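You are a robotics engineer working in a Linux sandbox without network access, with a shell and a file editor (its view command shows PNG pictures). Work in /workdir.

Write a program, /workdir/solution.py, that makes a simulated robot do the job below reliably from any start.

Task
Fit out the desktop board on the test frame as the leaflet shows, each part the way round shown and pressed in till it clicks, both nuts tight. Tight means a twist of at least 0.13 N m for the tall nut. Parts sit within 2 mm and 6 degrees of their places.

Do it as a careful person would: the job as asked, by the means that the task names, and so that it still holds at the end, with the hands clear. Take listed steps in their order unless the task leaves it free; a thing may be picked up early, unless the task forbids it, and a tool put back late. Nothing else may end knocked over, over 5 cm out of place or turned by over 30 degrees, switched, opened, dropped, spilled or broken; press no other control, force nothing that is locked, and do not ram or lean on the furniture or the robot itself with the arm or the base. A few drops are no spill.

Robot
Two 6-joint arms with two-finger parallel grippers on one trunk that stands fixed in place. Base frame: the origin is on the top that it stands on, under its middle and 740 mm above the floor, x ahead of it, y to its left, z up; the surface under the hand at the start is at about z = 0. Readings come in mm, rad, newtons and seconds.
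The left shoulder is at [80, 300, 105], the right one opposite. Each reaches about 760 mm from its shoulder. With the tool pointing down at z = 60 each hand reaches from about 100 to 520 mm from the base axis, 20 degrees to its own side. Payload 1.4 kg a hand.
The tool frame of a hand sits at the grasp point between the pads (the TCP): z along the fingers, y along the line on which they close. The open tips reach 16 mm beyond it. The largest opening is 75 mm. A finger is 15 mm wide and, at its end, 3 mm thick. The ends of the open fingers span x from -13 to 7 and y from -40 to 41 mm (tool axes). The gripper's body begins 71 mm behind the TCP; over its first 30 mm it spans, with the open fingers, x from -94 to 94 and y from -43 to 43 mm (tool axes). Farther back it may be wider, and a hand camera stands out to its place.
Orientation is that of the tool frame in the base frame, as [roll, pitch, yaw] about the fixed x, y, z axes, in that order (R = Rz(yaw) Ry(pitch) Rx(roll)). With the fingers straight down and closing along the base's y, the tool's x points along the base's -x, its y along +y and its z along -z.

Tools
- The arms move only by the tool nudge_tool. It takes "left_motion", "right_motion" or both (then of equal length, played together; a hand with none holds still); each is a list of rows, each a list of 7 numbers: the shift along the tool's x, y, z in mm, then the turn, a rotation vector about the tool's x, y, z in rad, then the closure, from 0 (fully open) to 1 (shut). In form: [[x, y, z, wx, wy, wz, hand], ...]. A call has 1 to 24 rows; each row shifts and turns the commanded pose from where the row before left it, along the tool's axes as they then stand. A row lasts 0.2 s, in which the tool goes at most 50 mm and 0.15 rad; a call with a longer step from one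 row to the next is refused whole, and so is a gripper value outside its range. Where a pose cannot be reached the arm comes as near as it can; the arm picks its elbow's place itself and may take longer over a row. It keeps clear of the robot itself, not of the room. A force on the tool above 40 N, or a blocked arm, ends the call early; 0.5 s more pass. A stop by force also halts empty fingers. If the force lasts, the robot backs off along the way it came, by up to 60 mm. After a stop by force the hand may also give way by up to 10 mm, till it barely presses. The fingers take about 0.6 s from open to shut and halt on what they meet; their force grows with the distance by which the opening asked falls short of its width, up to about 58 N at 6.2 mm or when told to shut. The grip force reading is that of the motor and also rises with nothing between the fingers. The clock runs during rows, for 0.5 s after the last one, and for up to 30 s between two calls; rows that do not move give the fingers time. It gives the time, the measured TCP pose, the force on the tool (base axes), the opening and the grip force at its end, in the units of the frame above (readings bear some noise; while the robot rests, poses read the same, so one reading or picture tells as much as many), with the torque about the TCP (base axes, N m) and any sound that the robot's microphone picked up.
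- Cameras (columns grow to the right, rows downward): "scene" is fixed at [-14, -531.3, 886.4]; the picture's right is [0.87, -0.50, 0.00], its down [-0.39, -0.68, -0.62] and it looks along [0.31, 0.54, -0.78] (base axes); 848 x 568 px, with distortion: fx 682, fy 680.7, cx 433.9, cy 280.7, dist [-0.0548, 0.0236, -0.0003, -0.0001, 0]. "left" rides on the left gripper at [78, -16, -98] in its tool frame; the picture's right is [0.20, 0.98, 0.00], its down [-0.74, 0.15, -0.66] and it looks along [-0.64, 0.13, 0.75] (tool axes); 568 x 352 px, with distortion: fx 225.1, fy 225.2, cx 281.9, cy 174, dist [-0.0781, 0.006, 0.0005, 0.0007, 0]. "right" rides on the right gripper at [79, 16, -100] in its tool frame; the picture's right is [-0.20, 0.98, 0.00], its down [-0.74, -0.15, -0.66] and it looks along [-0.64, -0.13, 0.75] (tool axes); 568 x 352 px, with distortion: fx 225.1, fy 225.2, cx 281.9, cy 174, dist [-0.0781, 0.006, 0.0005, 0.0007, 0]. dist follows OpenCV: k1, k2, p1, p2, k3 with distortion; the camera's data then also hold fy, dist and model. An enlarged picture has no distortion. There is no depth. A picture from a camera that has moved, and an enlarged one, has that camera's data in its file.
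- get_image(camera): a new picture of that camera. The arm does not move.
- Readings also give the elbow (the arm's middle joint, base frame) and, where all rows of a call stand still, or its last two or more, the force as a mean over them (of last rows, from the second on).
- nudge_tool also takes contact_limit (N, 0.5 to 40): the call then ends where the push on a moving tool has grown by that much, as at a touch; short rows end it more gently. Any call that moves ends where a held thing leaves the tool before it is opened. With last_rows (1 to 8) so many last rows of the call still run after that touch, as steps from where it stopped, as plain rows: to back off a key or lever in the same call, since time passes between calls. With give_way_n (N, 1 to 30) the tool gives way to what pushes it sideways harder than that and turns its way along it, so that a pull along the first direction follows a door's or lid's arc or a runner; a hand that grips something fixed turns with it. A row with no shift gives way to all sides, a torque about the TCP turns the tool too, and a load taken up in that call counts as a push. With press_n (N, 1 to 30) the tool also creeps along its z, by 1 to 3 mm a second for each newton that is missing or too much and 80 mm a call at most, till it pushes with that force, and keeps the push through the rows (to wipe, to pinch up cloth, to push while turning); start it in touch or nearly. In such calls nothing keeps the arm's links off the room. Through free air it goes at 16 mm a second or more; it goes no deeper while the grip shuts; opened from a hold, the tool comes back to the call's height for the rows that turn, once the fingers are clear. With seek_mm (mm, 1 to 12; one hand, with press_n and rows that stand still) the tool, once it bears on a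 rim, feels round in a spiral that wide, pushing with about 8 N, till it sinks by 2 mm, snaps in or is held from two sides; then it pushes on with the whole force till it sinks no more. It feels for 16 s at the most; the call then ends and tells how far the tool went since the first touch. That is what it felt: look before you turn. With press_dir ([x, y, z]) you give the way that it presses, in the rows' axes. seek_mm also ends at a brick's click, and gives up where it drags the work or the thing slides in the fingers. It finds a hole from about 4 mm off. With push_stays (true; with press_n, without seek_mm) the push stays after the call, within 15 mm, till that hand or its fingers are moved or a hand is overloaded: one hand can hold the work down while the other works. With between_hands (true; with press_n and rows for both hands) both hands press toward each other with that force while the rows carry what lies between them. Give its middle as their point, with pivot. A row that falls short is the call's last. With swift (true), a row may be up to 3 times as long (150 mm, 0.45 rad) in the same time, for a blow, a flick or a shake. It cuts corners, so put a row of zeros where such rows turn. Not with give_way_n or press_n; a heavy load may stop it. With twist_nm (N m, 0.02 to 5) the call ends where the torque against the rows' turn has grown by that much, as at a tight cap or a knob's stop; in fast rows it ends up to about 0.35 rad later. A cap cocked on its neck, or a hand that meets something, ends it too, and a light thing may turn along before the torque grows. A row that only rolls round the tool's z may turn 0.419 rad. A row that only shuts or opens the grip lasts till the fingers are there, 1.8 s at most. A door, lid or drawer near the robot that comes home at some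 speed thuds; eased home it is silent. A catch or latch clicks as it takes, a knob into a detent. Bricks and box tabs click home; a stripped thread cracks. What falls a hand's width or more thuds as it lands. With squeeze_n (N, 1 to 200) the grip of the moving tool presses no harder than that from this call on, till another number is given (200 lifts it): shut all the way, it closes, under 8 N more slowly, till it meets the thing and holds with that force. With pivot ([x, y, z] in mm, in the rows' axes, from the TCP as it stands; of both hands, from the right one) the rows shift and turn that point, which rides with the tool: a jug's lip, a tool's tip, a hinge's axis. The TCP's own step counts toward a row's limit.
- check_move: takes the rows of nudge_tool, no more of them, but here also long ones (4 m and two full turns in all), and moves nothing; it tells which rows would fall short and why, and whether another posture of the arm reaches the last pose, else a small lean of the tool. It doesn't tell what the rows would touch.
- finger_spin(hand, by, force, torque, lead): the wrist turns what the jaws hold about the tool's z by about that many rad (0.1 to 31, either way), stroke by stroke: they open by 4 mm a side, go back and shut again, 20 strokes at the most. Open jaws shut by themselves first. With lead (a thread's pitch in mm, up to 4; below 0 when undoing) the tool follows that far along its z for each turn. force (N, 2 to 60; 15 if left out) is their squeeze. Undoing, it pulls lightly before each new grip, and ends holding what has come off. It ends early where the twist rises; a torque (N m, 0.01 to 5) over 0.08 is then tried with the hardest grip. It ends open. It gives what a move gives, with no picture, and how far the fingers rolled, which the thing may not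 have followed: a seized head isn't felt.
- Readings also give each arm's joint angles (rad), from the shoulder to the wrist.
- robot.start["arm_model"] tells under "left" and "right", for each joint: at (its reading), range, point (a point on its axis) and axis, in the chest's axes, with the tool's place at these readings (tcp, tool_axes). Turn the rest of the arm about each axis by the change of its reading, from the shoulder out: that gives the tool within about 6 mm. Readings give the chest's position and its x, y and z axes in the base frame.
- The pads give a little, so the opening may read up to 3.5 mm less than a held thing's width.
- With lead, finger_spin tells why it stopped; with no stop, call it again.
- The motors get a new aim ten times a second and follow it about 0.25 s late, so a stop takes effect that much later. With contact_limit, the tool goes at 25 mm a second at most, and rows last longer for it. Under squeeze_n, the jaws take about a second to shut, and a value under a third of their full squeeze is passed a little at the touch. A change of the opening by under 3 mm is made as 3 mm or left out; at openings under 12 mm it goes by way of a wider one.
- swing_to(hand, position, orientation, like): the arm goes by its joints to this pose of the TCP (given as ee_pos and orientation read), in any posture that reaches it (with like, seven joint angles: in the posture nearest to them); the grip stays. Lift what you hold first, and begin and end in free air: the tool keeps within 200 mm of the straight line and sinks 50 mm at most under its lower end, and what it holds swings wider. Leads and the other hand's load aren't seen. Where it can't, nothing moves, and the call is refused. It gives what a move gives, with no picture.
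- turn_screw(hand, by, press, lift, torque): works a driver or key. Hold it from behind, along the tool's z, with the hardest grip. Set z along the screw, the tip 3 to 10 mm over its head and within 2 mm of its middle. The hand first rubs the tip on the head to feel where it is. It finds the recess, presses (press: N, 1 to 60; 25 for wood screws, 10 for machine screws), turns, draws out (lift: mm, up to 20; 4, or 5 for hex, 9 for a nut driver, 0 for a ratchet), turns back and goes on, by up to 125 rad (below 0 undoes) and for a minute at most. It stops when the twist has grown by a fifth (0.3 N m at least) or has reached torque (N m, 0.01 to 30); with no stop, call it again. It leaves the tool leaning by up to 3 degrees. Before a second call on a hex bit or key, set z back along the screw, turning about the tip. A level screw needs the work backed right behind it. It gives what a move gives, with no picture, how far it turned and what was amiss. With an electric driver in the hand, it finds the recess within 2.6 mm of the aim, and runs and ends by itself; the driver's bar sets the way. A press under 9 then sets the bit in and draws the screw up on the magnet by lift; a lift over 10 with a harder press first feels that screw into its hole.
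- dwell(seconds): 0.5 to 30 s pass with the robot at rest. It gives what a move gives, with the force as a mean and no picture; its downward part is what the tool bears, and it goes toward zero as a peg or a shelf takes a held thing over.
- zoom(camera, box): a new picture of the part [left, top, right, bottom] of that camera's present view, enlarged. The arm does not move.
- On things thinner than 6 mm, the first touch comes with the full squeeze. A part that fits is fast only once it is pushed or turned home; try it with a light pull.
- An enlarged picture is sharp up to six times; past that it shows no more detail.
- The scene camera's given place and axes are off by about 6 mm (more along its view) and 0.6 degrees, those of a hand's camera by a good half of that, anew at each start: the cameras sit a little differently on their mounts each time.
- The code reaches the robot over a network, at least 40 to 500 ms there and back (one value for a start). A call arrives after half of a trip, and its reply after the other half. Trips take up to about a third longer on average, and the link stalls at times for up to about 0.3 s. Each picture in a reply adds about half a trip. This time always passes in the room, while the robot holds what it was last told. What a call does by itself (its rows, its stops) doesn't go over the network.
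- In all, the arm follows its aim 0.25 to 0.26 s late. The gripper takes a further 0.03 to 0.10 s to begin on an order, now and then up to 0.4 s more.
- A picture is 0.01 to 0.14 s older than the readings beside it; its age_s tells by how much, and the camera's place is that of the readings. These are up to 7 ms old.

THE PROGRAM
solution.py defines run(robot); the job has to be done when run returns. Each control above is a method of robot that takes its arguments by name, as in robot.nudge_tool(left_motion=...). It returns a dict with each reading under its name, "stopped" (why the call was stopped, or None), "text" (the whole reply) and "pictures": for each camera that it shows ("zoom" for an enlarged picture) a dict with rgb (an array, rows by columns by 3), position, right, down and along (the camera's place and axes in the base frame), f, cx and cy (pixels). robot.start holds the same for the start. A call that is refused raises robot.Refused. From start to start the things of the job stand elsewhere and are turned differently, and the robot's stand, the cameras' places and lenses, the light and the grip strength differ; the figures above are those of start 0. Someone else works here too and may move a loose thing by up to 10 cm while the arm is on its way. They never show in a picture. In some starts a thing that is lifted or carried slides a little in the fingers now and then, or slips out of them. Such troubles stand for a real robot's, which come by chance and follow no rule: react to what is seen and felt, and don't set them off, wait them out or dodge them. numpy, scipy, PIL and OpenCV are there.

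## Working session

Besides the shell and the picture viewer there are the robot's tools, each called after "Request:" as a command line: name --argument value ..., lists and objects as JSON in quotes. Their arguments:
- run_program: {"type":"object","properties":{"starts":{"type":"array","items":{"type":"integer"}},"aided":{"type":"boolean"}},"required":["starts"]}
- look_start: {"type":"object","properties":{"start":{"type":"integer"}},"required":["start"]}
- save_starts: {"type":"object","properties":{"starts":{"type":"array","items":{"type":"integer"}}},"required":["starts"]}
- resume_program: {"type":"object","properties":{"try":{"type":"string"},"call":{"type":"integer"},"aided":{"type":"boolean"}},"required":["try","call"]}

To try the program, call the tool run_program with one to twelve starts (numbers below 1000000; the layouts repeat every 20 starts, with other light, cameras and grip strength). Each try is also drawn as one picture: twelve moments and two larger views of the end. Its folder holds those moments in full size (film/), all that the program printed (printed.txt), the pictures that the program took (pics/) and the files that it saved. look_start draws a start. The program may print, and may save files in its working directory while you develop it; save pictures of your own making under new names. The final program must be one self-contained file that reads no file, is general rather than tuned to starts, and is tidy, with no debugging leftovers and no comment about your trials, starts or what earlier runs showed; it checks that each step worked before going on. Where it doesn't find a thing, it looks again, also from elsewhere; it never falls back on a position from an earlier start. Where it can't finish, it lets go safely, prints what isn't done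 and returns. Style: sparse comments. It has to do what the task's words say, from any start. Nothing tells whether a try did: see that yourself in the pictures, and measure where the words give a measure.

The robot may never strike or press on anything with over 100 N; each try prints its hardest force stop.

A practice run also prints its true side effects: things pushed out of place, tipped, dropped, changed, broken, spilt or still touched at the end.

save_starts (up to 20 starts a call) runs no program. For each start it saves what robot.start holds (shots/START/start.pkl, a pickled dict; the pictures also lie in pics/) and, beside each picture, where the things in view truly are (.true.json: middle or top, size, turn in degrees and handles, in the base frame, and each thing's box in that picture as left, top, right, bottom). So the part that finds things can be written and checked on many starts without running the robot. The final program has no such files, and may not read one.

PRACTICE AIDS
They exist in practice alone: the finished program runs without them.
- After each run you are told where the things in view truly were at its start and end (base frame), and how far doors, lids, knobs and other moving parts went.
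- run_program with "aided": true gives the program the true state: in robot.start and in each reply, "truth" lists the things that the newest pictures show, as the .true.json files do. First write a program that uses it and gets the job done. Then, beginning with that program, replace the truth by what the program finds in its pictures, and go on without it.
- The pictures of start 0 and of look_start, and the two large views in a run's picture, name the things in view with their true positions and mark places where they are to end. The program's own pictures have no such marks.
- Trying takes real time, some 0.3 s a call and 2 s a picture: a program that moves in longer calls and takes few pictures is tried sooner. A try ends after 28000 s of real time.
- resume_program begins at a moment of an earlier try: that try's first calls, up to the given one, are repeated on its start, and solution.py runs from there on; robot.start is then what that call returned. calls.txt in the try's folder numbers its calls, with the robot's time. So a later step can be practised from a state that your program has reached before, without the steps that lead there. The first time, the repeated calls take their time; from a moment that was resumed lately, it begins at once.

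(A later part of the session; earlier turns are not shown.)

Request:
run_program --starts '[120,122,123,127,128,130,133,134,136,139]'

```text
start 120: the program ran to its end; ended at 1902 s after 1213 calls; force stops 0; side effects: none; picture: runs/034_start120/film.png
truly, at the start (base frame, mm): desktop processor middle [260.0, 175.0, 18.0], turned -90.0 degrees; finned cooler middle [437.0, 224.0, 25.0], turned -105.0 degrees; tall nut middle [234.0, 278.0, 15.0], turned 146.0 degrees; tall nut middle [206.0, 213.0, 14.0], turned 144.0 degrees; cooler fan middle [417.0, 329.0, 16.0], turned 103.0 degrees; red memory stick middle [370.0, 250.0, 24.0], turned -90.0 degrees; red memory stick middle [320.0, 250.0, 24.0], turned -90.0 degrees; graphics card middle [298.0, -214.0, 18.0], turned -90.0 degrees; red test card middle [413.0, -250.0, 36.0], turned -90.0 degrees; power module middle [439.0, -353.0, 14.0], turned -85.0 degrees; beeper middle [387.0, -282.0, 14.0], turned -78.0 degrees; yellow boot stick middle [285.0, -315.0, 32.0], turned -90.0 degrees; rumpled work t-shirt middle [592.0, -207.0, 44.0], its own corners (two of the hem, then the upper outer ends) [[498.0, -215.0, 3.0], [602.0, -189.0, 2.0], [511.0, -336.0, 12.0], [523.0, -148.0, 1.0]], the middle of its top edge [702.0, -239.0, 5.0], 12% lying open; desktop leaflet middle [625.0, 147.0, 133.0], turned -89.0 degrees; folded work t-shirt middle [394.0, -589.0, 29.0], turned -89.0 degrees; folded work t-shirt middle [411.0, -584.0, 9.0], turned -91.0 degrees
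truly, at the end (base frame, mm): desktop processor middle [363.0, -18.0, 36.0], turned -90.0 degrees; finned cooler middle [364.0, -19.0, 55.0], turned -90.0 degrees; red memory stick middle [309.0, -24.0, 49.0], turned -90.0 degrees; graphics card middle [362.0, 59.0, 66.0], turned -90.0 degrees; red test card middle [391.0, 89.0, 60.0], turned -89.0 degrees; power module middle [385.0, -90.0, 52.0], turned -90.0 degrees; beeper middle [423.0, 25.0, 44.0], turned -89.0 degrees; yellow boot stick middle [423.0, -38.0, 57.0], turned -90.0 degrees; folded work t-shirt middle [394.0, -589.0, 29.0], turned -89.0 degrees; folded work t-shirt middle [411.0, -584.0, 9.0], turned -91.0 degrees; rumpled work t-shirt middle [592.0, -207.0, 44.0], its own corners (two of the hem, then the upper outer ends) [[498.0, -215.0, 3.0], [602.0, -189.0, 2.0], [511.0, -336.0, 12.0], [523.0, -148.0, 1.0]], the middle of its top edge [702.0, -239.0, 5.0], 12% lying open; desktop leaflet middle [625.0, 147.0, 133.0], turned -89.0 degrees
processor: the processor is not between the fingers
processor: the processor has to be gripped anew
The board is fitted out.

start 122: the program ran to its end; ended at 2125 s after 1156 calls; force stops 0; side effects: none; picture: runs/034_start122/film.png
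truly, at the start (base frame, mm): desktop processor middle [260.0, 75.0, 18.0], turned -90.0 degrees; finned cooler middle [448.0, 117.0, 25.0], turned 152.0 degrees; tall nut middle [229.0, 280.0, 13.0], turned 157.0 degrees; tall nut middle [199.0, 205.0, 12.0], turned -168.0 degrees; cooler fan middle [440.0, 215.0, 16.0], turned -90.0 degrees; red memory stick middle [370.0, 150.0, 24.0], turned -90.0 degrees; red memory stick middle [320.0, 150.0, 24.0], turned -90.0 degrees; graphics card middle [252.0, -286.0, 16.0], turned -179.0 degrees; red test card middle [413.0, -350.0, 36.0], turned -90.0 degrees; power module middle [202.0, -447.0, 13.0], turned 180.0 degrees; beeper middle [452.0, -382.0, 14.0], turned 36.0 degrees; yellow boot stick middle [285.0, -415.0, 32.0], turned -90.0 degrees; rumpled work t-shirt middle [592.0, -307.0, 44.0], its own corners (two of the hem, then the upper outer ends) [[498.0, -315.0, 3.0], [602.0, -289.0, 2.0], [511.0, -436.0, 12.0], [523.0, -248.0, 1.0]], the middle of its top edge [702.0, -339.0, 5.0], 12% lying open; test frame middle [355.0, -100.0, 29.0], turned -90.0 degrees; green work board middle [345.0, -100.0, 11.0], turned -90.0 degrees; desktop leaflet middle [631.0, 71.0, 133.0], turned -91.0 degrees
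truly, at the end (base frame, mm): desktop processor middle [364.0, -118.0, 36.0], turned -90.0 degrees; finned cooler middle [364.0, -119.0, 55.0], turned 90.0 degrees; tall nut middle [363.0, -78.0, 63.0], turned 130.0 degrees; cooler fan middle [364.0, -119.0, 76.0], turned -90.0 degrees; red memory stick middle [310.0, -124.0, 48.0], turned -90.0 degrees; red memory stick middle [285.0, -124.0, 48.0], turned -90.0 degrees; graphics card middle [362.0, -41.0, 66.0], turned -90.0 degrees; red test card middle [391.0, -11.0, 60.0], turned -90.0 degrees; power module middle [385.0, -190.0, 51.0], turned -90.0 degrees; yellow boot stick middle [423.0, -138.0, 57.0], turned 90.0 degrees; folded work t-shirt middle [394.0, -689.0, 29.0], turned -89.0 degrees; folded work t-shirt middle [411.0, -684.0, 9.0], turned -91.0 degrees; rumpled work t-shirt middle [592.0, -307.0, 44.0], its own corners (two of the hem, then the upper outer ends) [[498.0, -315.0, 3.0], [602.0, -289.0, 2.0], [511.0, -436.0, 12.0], [523.0, -248.0, 1.0]], the middle of its top edge [702.0, -339.0, 5.0], 12% lying open; test frame middle [355.0, -100.0, 29.0], turned -90.0 degrees; green work board middle [345.0, -100.0, 11.0], turned -90.0 degrees
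power module: the right arm cannot go straight there
power module: the power module is not where it was
power module: the right arm cannot go straight there
The board is fitted out.

start 123: the program ran to its end; ended at 2120 s after 1313 calls; force stops 0; side effects: none; picture: runs/034_start123/film.png
truly, at the start (base frame, mm): desktop processor middle [260.0, 275.0, 18.0], turned -90.0 degrees; finned cooler middle [420.0, 296.0, 25.0], turned 87.0 degrees; tall nut middle [312.0, 501.0, 7.0], turned -47.0 degrees; tall nut middle [192.0, 244.0, 7.0], turned 166.0 degrees; cooler fan middle [467.0, 447.0, 16.0], turned 92.0 degrees; red memory stick middle [370.0, 350.0, 24.0], turned -90.0 degrees; red memory stick middle [320.0, 350.0, 24.0], turned -90.0 degrees; graphics card middle [221.0, -97.0, 15.0], turned -85.0 degrees; red test card middle [413.0, -150.0, 36.0], turned -90.0 degrees; power module middle [205.0, -200.0, 14.0], turned 173.0 degrees; beeper middle [197.0, 75.0, 10.0], turned -149.0 degrees; yellow boot stick middle [285.0, -215.0, 32.0], turned -90.0 degrees; desktop leaflet middle [614.0, 296.0, 133.0], turned -90.0 degrees; folded work t-shirt middle [394.0, -489.0, 29.0], turned -89.0 degrees; folded work t-shirt middle [411.0, -484.0, 9.0], turned -91.0 degrees; test frame middle [355.0, 100.0, 29.0], turned -90.0 degrees
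truly, at the end (base frame, mm): finned cooler middle [364.0, 82.0, 55.0], turned 90.0 degrees; tall nut middle [363.0, 43.0, 63.0], turned 143.0 degrees; tall nut middle [363.0, 123.0, 63.0], turned -6.0 degrees; cooler fan middle [364.0, 82.0, 76.0], turned -90.0 degrees; red memory stick middle [310.0, 77.0, 48.0], turned -90.0 degrees; red memory stick middle [284.0, 77.0, 48.0], turned -90.0 degrees; graphics card middle [362.0, 160.0, 66.0], turned -90.0 degrees; red test card middle [391.0, 190.0, 60.0], turned -90.0 degrees; power module middle [385.0, 11.0, 51.0], turned -90.0 degrees; beeper middle [423.0, 126.0, 44.0], turned 92.0 degrees; yellow boot stick middle [423.0, 62.0, 57.0], turned -90.0 degrees; folded work t-shirt middle [394.0, -489.0, 29.0], turned -89.0 degrees; folded work t-shirt middle [411.0, -484.0, 9.0], turned -91.0 degrees; desktop leaflet middle [614.0, 296.0, 133.0], turned -90.0 degrees; test frame middle [355.0, 101.0, 29.0], turned -90.0 degrees; green work board middle [345.0, 100.0, 11.0], turned -90.0 degrees
nut: the nut has to be gripped anew
The board is fitted out.

start 127: the program ran to its end; ended at 2208 s after 1317 calls; force stops 0; side effects: none; picture: runs/034_start127/film.png
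truly, at the start (base frame, mm): desktop processor middle [260.0, 125.0, 18.0], turned -90.0 degrees; finned cooler middle [440.0, 150.0, 25.0], turned -90.0 degrees; tall nut middle [224.0, 305.0, 15.0], turned -8.0 degrees; tall nut middle [383.0, 314.0, 15.0], turned 15.0 degrees; cooler fan middle [440.0, 253.0, 16.0], turned 139.0 degrees; red memory stick middle [370.0, 200.0, 24.0], turned -90.0 degrees; red memory stick middle [320.0, 200.0, 24.0], turned -90.0 degrees; graphics card middle [379.0, -398.0, 17.0], turned 71.0 degrees; red test card middle [413.0, -300.0, 36.0], turned -90.0 degrees; beeper middle [403.0, -206.0, 14.0], turned -48.0 degrees; yellow boot stick middle [285.0, -365.0, 32.0], turned -90.0 degrees; rumpled work t-shirt middle [592.0, -257.0, 44.0], its own corners (two of the hem, then the upper outer ends) [[498.0, -265.0, 3.0], [602.0, -239.0, 2.0], [511.0, -386.0, 12.0], [523.0, -198.0, 1.0]], the middle of its top edge [702.0, -289.0, 5.0], 12% lying open; test frame middle [355.0, -50.0, 29.0], turned -90.0 degrees; green work board middle [345.0, -50.0, 11.0], turned -90.0 degrees; desktop leaflet middle [621.0, 86.0, 133.0], turned -91.0 degrees; folded work t-shirt middle [394.0, -639.0, 29.0], turned -89.0 degrees
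truly, at the end (base frame, mm): desktop processor middle [364.0, -68.0, 36.0], turned -90.0 degrees; finned cooler middle [364.0, -69.0, 55.0], turned -90.0 degrees; cooler fan middle [364.0, -69.0, 76.0], turned 0.0 degrees; red memory stick middle [310.0, -74.0, 49.0], turned -90.0 degrees; red memory stick middle [284.0, -74.0, 48.0], turned -90.0 degrees; graphics card middle [362.0, 9.0, 66.0], turned -90.0 degrees; red test card middle [391.0, 38.0, 60.0], turned -90.0 degrees; power module middle [385.0, -141.0, 51.0], turned -90.0 degrees; beeper middle [423.0, -25.0, 44.0], turned 91.0 degrees; yellow boot stick middle [423.0, -88.0, 57.0], turned 90.0 degrees; folded work t-shirt middle [394.0, -639.0, 29.0], turned -89.0 degrees; folded work t-shirt middle [411.0, -634.0, 9.0], turned -91.0 degrees; rumpled work t-shirt middle [592.0, -257.0, 44.0], its own corners (two of the hem, then the upper outer ends) [[498.0, -265.0, 3.0], [602.0, -239.0, 2.0], [511.0, -386.0, 12.0], [523.0, -198.0, 1.0]], the middle of its top edge [702.0, -289.0, 5.0], 12% lying open; test frame middle [355.0, -50.0, 29.0], turned -90.0 degrees
The board is fitted out.

start 128: the program ran to its end; ended at 1808 s after 1214 calls; force stops 2, the hardest at 43 N; side effects: none; picture: runs/034_start128/film.png
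truly, at the start (base frame, mm): desktop processor middle [260.0, 75.0, 18.0], turned -90.0 degrees; finned cooler middle [440.0, 100.0, 25.0], turned -90.0 degrees; tall nut middle [219.0, -18.0, 15.0], turned 106.0 degrees; tall nut middle [301.0, 297.0, 7.0], turned 118.0 degrees; cooler fan middle [440.0, 215.0, 16.0], turned -90.0 degrees; red memory stick middle [370.0, 150.0, 24.0], turned -90.0 degrees; red memory stick middle [320.0, 150.0, 24.0], turned -90.0 degrees; graphics card middle [258.0, -304.0, 18.0], turned 2.0 degrees; red test card middle [413.0, -350.0, 36.0], turned -90.0 degrees; power module middle [199.0, -345.0, 13.0], turned -180.0 degrees; beeper middle [186.0, -108.0, 12.0], turned 178.0 degrees; yellow boot stick middle [285.0, -415.0, 32.0], turned -90.0 degrees; rumpled work t-shirt middle [592.0, -307.0, 44.0], its own corners (two of the hem, then the upper outer ends) [[498.0, -315.0, 3.0], [602.0, -289.0, 2.0], [511.0, -436.0, 12.0], [523.0, -248.0, 1.0]], the middle of its top edge [702.0, -339.0, 5.0], 12% lying open; test frame middle [355.0, -100.0, 29.0], turned -90.0 degrees; green work board middle [345.0, -100.0, 11.0], turned -90.0 degrees; desktop leaflet middle [620.0, 44.0, 133.0], turned -88.0 degrees
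truly, at the end (base frame, mm): desktop processor middle [363.0, -118.0, 36.0], turned -90.0 degrees; finned cooler middle [364.0, -119.0, 55.0], turned -90.0 degrees; tall nut middle [363.0, -158.0, 63.0], turned 55.0 degrees; tall nut middle [363.0, -78.0, 63.0], turned -143.0 degrees; cooler fan middle [364.0, -119.0, 76.0], turned -90.0 degrees; red memory stick middle [309.0, -124.0, 48.0], turned -90.0 degrees; red memory stick middle [284.0, -124.0, 48.0], turned -90.0 degrees; graphics card middle [362.0, -41.0, 66.0], turned -90.0 degrees; red test card middle [391.0, -11.0, 60.0], turned -90.0 degrees; beeper middle [423.0, -75.0, 44.0], turned 93.0 degrees; yellow boot stick middle [423.0, -138.0, 57.0], turned -90.0 degrees; folded work t-shirt middle [394.0, -689.0, 29.0], turned -89.0 degrees; rumpled work t-shirt middle [592.0, -307.0, 44.0], its own corners (two of the hem, then the upper outer ends) [[498.0, -315.0, 3.0], [602.0, -289.0, 2.0], [511.0, -436.0, 12.0], [523.0, -248.0, 1.0]], the middle of its top edge [702.0, -339.0, 5.0], 12% lying open; folded work t-shirt middle [411.0, -684.0, 9.0], turned -91.0 degrees; test frame middle [355.0, -100.0, 29.0], turned -90.0 degrees; green work board middle [345.0, -100.0, 11.0], turned -90.0 degrees
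processor: the processor has slipped out of the fingers
The board is fitted out.

start 130: the program ran to its end; ended at 1936 s after 1287 calls; force stops 1, the hardest at 40 N; side effects: none; picture: runs/034_start130/film.png
truly, at the start (base frame, mm): desktop processor middle [260.0, 175.0, 18.0], turned -90.0 degrees; finned cooler middle [440.0, 200.0, 25.0], turned -90.0 degrees; tall nut middle [187.0, 194.0, 7.0], turned -30.0 degrees; tall nut middle [212.0, 47.0, 13.0], turned -101.0 degrees; cooler fan middle [440.0, 315.0, 16.0], turned -90.0 degrees; red memory stick middle [370.0, 250.0, 24.0], turned -90.0 degrees; red memory stick middle [320.0, 250.0, 24.0], turned -90.0 degrees; graphics card middle [240.0, -200.0, 16.0], turned -180.0 degrees; red test card middle [413.0, -250.0, 36.0], turned -90.0 degrees; power module middle [329.0, -279.0, 14.0], turned -144.0 degrees; beeper middle [231.0, -299.0, 14.0], turned 70.0 degrees; yellow boot stick middle [285.0, -315.0, 32.0], turned -90.0 degrees; rumpled work t-shirt middle [592.0, -207.0, 44.0], its own corners (two of the hem, then the upper outer ends) [[498.0, -215.0, 3.0], [602.0, -189.0, 2.0], [511.0, -336.0, 12.0], [523.0, -148.0, 1.0]], the middle of its top edge [702.0, -239.0, 5.0], 12% lying open; desktop leaflet middle [617.0, 194.0, 133.0], turned -87.0 degrees; folded work t-shirt middle [394.0, -589.0, 29.0], turned -89.0 degrees; folded work t-shirt middle [411.0, -584.0, 9.0], turned -91.0 degrees
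truly, at the end (base frame, mm): finned cooler middle [364.0, -20.0, 55.0], turned -90.0 degrees; red memory stick middle [310.0, -25.0, 48.0], turned -90.0 degrees; red memory stick middle [285.0, -25.0, 49.0], turned -90.0 degrees; graphics card middle [362.0, 59.0, 66.0], turned -90.0 degrees; red test card middle [391.0, 88.0, 60.0], turned -90.0 degrees; power module middle [386.0, -91.0, 51.0], turned -90.0 degrees; yellow boot stick middle [424.0, -39.0, 57.0], turned -90.0 degrees; folded work t-shirt middle [394.0, -589.0, 29.0], turned -89.0 degrees; folded work t-shirt middle [411.0, -584.0, 9.0], turned -91.0 degrees; desktop leaflet middle [617.0, 194.0, 133.0], turned -87.0 degrees; rumpled work t-shirt middle [592.0, -207.0, 44.0], its own corners (two of the hem, then the upper outer ends) [[498.0, -215.0, 3.0], [602.0, -189.0, 2.0], [511.0, -336.0, 12.0], [523.0, -148.0, 1.0]], the middle of its top edge [702.0, -239.0, 5.0], 12% lying open
The board is fitted out.

start 133: the program ran to its end; ended at 2053 s after 1179 calls; force stops 0; side effects: none; picture: runs/034_start133/film.png
truly, at the start (base frame, mm): desktop processor middle [260.0, 75.0, 18.0], turned -90.0 degrees; finned cooler middle [440.0, 100.0, 25.0], turned -90.0 degrees; tall nut middle [220.0, 242.0, 15.0], turned 178.0 degrees; tall nut middle [365.0, 290.0, 11.0], turned 158.0 degrees; cooler fan middle [452.0, 248.0, 16.0], turned -23.0 degrees; red memory stick middle [370.0, 150.0, 24.0], turned -90.0 degrees; red memory stick middle [320.0, 150.0, 24.0], turned -90.0 degrees; graphics card middle [208.0, -377.0, 16.0], turned 95.0 degrees; red test card middle [413.0, -350.0, 36.0], turned -90.0 degrees; power module middle [281.0, -294.0,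 14.0], turned 133.0 degrees; beeper middle [339.0, -452.0, 14.0], turned 77.0 degrees; yellow boot stick middle [285.0, -415.0, 32.0], turned -90.0 degrees; rumpled work t-shirt middle [592.0, -307.0, 44.0], its own corners (two of the hem, then the upper outer ends) [[498.0, -315.0, 3.0], [602.0, -289.0, 2.0], [511.0, -436.0, 12.0], [523.0, -248.0, 1.0]], the middle of its top edge [702.0, -339.0, 5.0], 12% lying open; test frame middle [355.0, -100.0, 29.0], turned -90.0 degrees; green work board middle [345.0, -100.0, 11.0], turned -90.0 degrees; desktop leaflet middle [618.0, 43.0, 133.0], turned -92.0 degrees
truly, at the end (base frame, mm): desktop processor middle [363.0, -118.0, 36.0], turned -90.0 degrees; finned cooler middle [363.0, -119.0, 55.0], turned -90.0 degrees; red memory stick middle [308.0, -124.0, 49.0], turned -90.0 degrees; graphics card middle [361.0, -41.0, 66.0], turned -90.0 degrees; red test card middle [391.0, -12.0, 60.0], turned -90.0 degrees; power module middle [385.0, -191.0, 51.0], turned -90.0 degrees; beeper middle [423.0, -75.0, 44.0], turned -90.0 degrees; yellow boot stick middle [423.0, -139.0, 57.0], turned 90.0 degrees; folded work t-shirt middle [394.0, -689.0, 29.0], turned -89.0 degrees; folded work t-shirt middle [411.0, -684.0, 9.0], turned -91.0 degrees; rumpled work t-shirt middle [592.0, -307.0, 44.0], its own corners (two of the hem, then the upper outer ends) [[498.0, -315.0, 3.0], [602.0, -289.0, 2.0], [511.0, -436.0, 12.0], [523.0, -248.0, 1.0]], the middle of its top edge [702.0, -339.0, 5.0], 12% lying open; test frame middle [355.0, -100.0, 29.0], turned -90.0 degrees; green work board middle [345.0, -100.0, 11.0], turned -90.0 degrees
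cooler: the cooler has slipped out of the fingers
The board is fitted out.

start 134: the program ran to its end; ended at 2443 s after 1312 calls; force stops 4, the hardest at 41 N; side effects: none; picture: runs/034_start134/film.png
truly, at the start (base frame, mm): desktop processor middle [260.0, 75.0, 18.0], turned -90.0 degrees; finned cooler middle [440.0, 100.0, 25.0], turned -90.0 degrees; tall nut middle [246.0, 188.0, 15.0], turned -107.0 degrees; tall nut middle [453.0, 277.0, 14.0], turned 50.0 degrees; cooler fan middle [440.0, 215.0, 16.0], turned -90.0 degrees; red memory stick middle [370.0, 150.0, 24.0], turned -90.0 degrees; red memory stick middle [320.0, 150.0, 24.0], turned -90.0 degrees; graphics card middle [204.0, -189.0, 16.0], turned 177.0 degrees; red test card middle [413.0, -350.0, 36.0], turned -90.0 degrees; power module middle [230.0, -392.0, 14.0], turned 145.0 degrees; beeper middle [180.0, -49.0, 6.0], turned -151.0 degrees; yellow boot stick middle [285.0, -415.0, 32.0], turned -90.0 degrees; rumpled work t-shirt middle [592.0, -307.0, 44.0], its own corners (two of the hem, then the upper outer ends) [[498.0, -315.0, 3.0], [602.0, -289.0, 2.0], [511.0, -436.0, 12.0], [523.0, -248.0, 1.0]], the middle of its top edge [702.0, -339.0, 5.0], 12% lying open; test frame middle [355.0, -100.0, 29.0], turned -90.0 degrees; green work board middle [345.0, -100.0, 11.0], turned -90.0 degrees; desktop leaflet middle [626.0, 84.0, 133.0], turned -90.0 degrees
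truly, at the end (base frame, mm): finned cooler middle [364.0, -120.0, 55.0], turned -90.0 degrees; tall nut middle [363.0, -79.0, 63.0], turned 44.0 degrees; tall nut middle [363.0, -159.0, 63.0], turned 13.0 degrees; cooler fan middle [364.0, -120.0, 76.0], turned -90.0 degrees; red memory stick middle [309.0, -125.0, 48.0], turned -90.0 degrees; red memory stick middle [284.0, -125.0, 48.0], turned -90.0 degrees; graphics card middle [362.0, -42.0, 66.0], turned -90.0 degrees; red test card middle [391.0, -13.0, 60.0], turned -90.0 degrees; power module middle [385.0, -191.0, 51.0], turned -90.0 degrees; beeper middle [423.0, -76.0, 44.0], turned 90.0 degrees; yellow boot stick middle [423.0, -139.0, 57.0], turned 90.0 degrees; folded work t-shirt middle [394.0, -689.0, 29.0], turned -89.0 degrees; folded work t-shirt middle [411.0, -684.0, 9.0], turned -91.0 degrees; rumpled work t-shirt middle [592.0, -307.0, 44.0], its own corners (two of the hem, then the upper outer ends) [[498.0, -315.0, 3.0], [602.0, -289.0, 2.0], [511.0, -436.0, 12.0], [523.0, -248.0, 1.0]], the middle of its top edge [702.0, -339.0, 5.0], 12% lying open; test frame middle [355.0, -101.0, 29.0], turned -90.0 degrees; green work board middle [345.0, -101.0, 11.0], turned -90.0 degrees
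power module: the power module has slipped out of the fingers
The board is fitted out.

start 136: the program ran to its end; ended at 2432 s after 1450 calls; force stops 1, the hardest at 40 N; side effects: none; picture: runs/034_start136/film.png
truly, at the start (base frame, mm): desktop processor middle [210.0, 125.0, 18.0], turned -90.0 degrees; finned cooler middle [390.0, 150.0, 25.0], turned -90.0 degrees; tall nut middle [150.0, 325.0, 12.0], turned 155.0 degrees; tall nut middle [124.0, 254.0, 7.0], turned -5.0 degrees; cooler fan middle [381.0, 298.0, 16.0], turned 97.0 degrees; red memory stick middle [320.0, 200.0, 24.0], turned -90.0 degrees; red memory stick middle [270.0, 200.0, 24.0], turned -90.0 degrees; graphics card middle [219.0, -221.0, 14.0], turned 159.0 degrees; red test card middle [363.0, -300.0, 36.0], turned -90.0 degrees; power module middle [321.0, -335.0, 14.0], turned 89.0 degrees; beeper middle [144.0, -21.0, 6.0], turned -60.0 degrees; yellow boot stick middle [235.0, -365.0, 32.0], turned -90.0 degrees; rumpled work t-shirt middle [542.0, -257.0, 44.0], its own corners (two of the hem, then the upper outer ends) [[448.0, -265.0, 3.0], [552.0, -239.0, 2.0], [461.0, -386.0, 12.0], [473.0, -198.0, 1.0]], the middle of its top edge [652.0, -289.0, 5.0], 12% lying open; desktop leaflet middle [575.0, 193.0, 133.0], turned -87.0 degrees; test frame middle [305.0, -50.0, 29.0], turned -90.0 degrees; green work board middle [295.0, -50.0, 11.0], turned -90.0 degrees
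truly, at the end (base frame, mm): finned cooler middle [313.0, -69.0, 55.0], turned -90.0 degrees; tall nut middle [313.0, -29.0, 63.0], turned 20.0 degrees; tall nut middle [313.0, -109.0, 63.0], turned 43.0 degrees; cooler fan middle [313.0, -70.0, 76.0], turned 90.0 degrees; red memory stick middle [259.0, -75.0, 48.0], turned -90.0 degrees; red memory stick middle [234.0, -75.0, 48.0], turned -90.0 degrees; graphics card middle [311.0, 9.0, 66.0], turned -90.0 degrees; red test card middle [341.0, 38.0, 60.0], turned -90.0 degrees; power module middle [334.0, -141.0, 51.0], turned -90.0 degrees; beeper middle [373.0, -26.0, 44.0], turned 90.0 degrees; yellow boot stick middle [372.0, -89.0, 57.0], turned 90.0 degrees; folded work t-shirt middle [344.0, -639.0, 29.0], turned -89.0 degrees; folded work t-shirt middle [361.0, -634.0, 9.0], turned -91.0 degrees; rumpled work t-shirt middle [542.0, -257.0, 44.0], its own corners (two of the hem, then the upper outer ends) [[448.0, -265.0, 3.0], [552.0, -239.0, 2.0], [461.0, -386.0, 12.0], [473.0, -198.0, 1.0]], the middle of its top edge [652.0, -289.0, 5.0], 12% lying open; desktop leaflet middle [575.0, 193.0, 133.0], turned -87.0 degrees; test frame middle [305.0, -51.0, 29.0], turned -90.0 degrees
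processor: the processor has shifted in the fingers
nut: the nut is not between the fingers
beeper: the beeper has to be gripped anew
The board is fitted out.

start 139: the program ran to its end; ended at 5821 s after 2415 calls; force stops 0; side effects: none; picture: runs/034_start139/film.png
truly, at the start (base frame, mm): desktop processor middle [260.0, 175.0, 18.0], turned -90.0 degrees; finned cooler middle [455.0, 207.0, 25.0], turned -173.0 degrees; tall nut middle [275.0, 396.0, 7.0], turned -45.0 degrees; tall nut middle [330.0, 386.0, 12.0], turned 67.0 degrees; cooler fan middle [440.0, 315.0, 16.0], turned -90.0 degrees; red memory stick middle [370.0, 250.0, 24.0], turned -90.0 degrees; red memory stick middle [320.0, 250.0, 24.0], turned -90.0 degrees; graphics card middle [278.0, -173.0, 20.0], turned -69.0 degrees; red test card middle [413.0, -250.0, 36.0], turned -90.0 degrees; power module middle [453.0, -301.0, 27.0], turned -118.0 degrees; yellow boot stick middle [285.0, -315.0, 32.0], turned -90.0 degrees; rumpled work t-shirt middle [592.0, -207.0, 44.0], its own corners (two of the hem, then the upper outer ends) [[498.0, -215.0, 3.0], [602.0, -189.0, 2.0], [511.0, -336.0, 12.0], [523.0, -148.0, 1.0]], the middle of its top edge [702.0, -239.0, 5.0], 12% lying open; desktop leaflet middle [636.0, 221.0, 133.0], turned -90.0 degrees; folded work t-shirt middle [394.0, -589.0, 29.0], turned -89.0 degrees; folded work t-shirt middle [411.0, -584.0, 9.0], turned -91.0 degrees; test frame middle [355.0, 0.0, 29.0], turned -90.0 degrees
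truly, at the end (base frame, mm): finned cooler middle [364.0, -19.0, 55.0], turned 90.0 degrees; tall nut middle [363.0, -58.0, 63.0], turned -115.0 degrees; tall nut middle [363.0, 22.0, 63.0], turned 158.0 degrees; cooler fan middle [364.0, -19.0, 76.0], turned -90.0 degrees; red memory stick middle [309.0, -24.0, 48.0], turned -90.0 degrees; red memory stick middle [284.0, -24.0, 48.0], turned -90.0 degrees; graphics card middle [263.0, -222.0, 22.0], turned 180.0 degrees; red test card middle [413.0, -250.0, 36.0], turned -90.0 degrees; power module middle [385.0, -90.0, 51.0], turned -90.0 degrees; beeper middle [230.0, -212.0, 14.0], turned 92.0 degrees; yellow boot stick middle [423.0, -38.0, 57.0], turned -90.0 degrees; folded work t-shirt middle [394.0, -589.0, 29.0], turned -89.0 degrees; folded work t-shirt middle [411.0, -584.0, 9.0], turned -91.0 degrees; rumpled work t-shirt middle [592.0, -207.0, 43.0], its own corners (two of the hem, then the upper outer ends) [[498.0, -215.0, 3.0], [602.0, -189.0, 2.0], [512.0, -336.0, 12.0], [523.0, -148.0, 1.0]], the middle of its top edge [702.0, -239.0, 5.0], 12% lying open; desktop leaflet middle [636.0, 221.0, 133.0], turned -90.0 degrees
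processor: the processor has shifted in the fingers
processor: the processor has shifted in the fingers
nut: the nut has to be gripped anew
beeper: the graphics card has slipped out of the fingers
beeper: the beeper is not to be found
beeper: the beeper is not to be found
beeper: no hand can pick the beeper up
beeper: the beeper is not to be found
beeper: the beeper is not to be found
beeper: the beeper is not to be found
beeper: the beeper is not to be found
Stopped: the beeper could not be fitted.
Not done: beeper, graphics card, test card.
```

```bash
cd /workdir; cat dev/endv.py; python3 dev/endv.py 034 120 122 123 127 128 130 133 134 136 139; for s in 120 122 123 127 128 130 133 134 136 139; do echo $s $(grep -c . runs/034_start$s/calls.txt); done; tail -3 runs/034_start120/calls.txt
```

```text
import sys,glob,json,os,re
from PIL import Image,ImageDraw
run=sys.argv[1]; starts=sys.argv[2:]; W,H=426,264; cols=3
m=Image.new('RGB',(W*cols,H*len(starts)))
for r,s in enumerate(starts):
    d=f'runs/{run}_start{s}/pics'
    fs=sorted(glob.glob(d+'/*.json'),key=lambda f:int(os.path.basename(f).split('_')[0]))[-44:]
    info=[(json.load(open(f)),f) for f in fs]
    info.sort(key=lambda a:a[0]['f'])
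    picked=[]
    for j,f in info:
        if all(sum((a-b)**2 for a,b in zip(j['position'],k['position']))>70**2 for k,_ in picked): picked.append((j,f))
    for c,(j,f) in enumerate(picked[:cols]):
        im=Image.open(f[:-5]+'.png').convert('RGB').resize((W,H),Image.LANCZOS); ImageDraw.Draw(im).text((4,4),f'{s} {os.path.basename(f)[:-5]}',fill='yellow'); m.paste(im,(c*W,r*H))
m.save('/tmp/a.png')
120 1213
122 1156
123 1313
127 1317
128 1214
130 1287
133 1179
134 1312
136 1450
139 2415
1211 1892.5 s zoom
1212 1896.9 s nudge_tool
1213 1902.3 s nudge_tool
```

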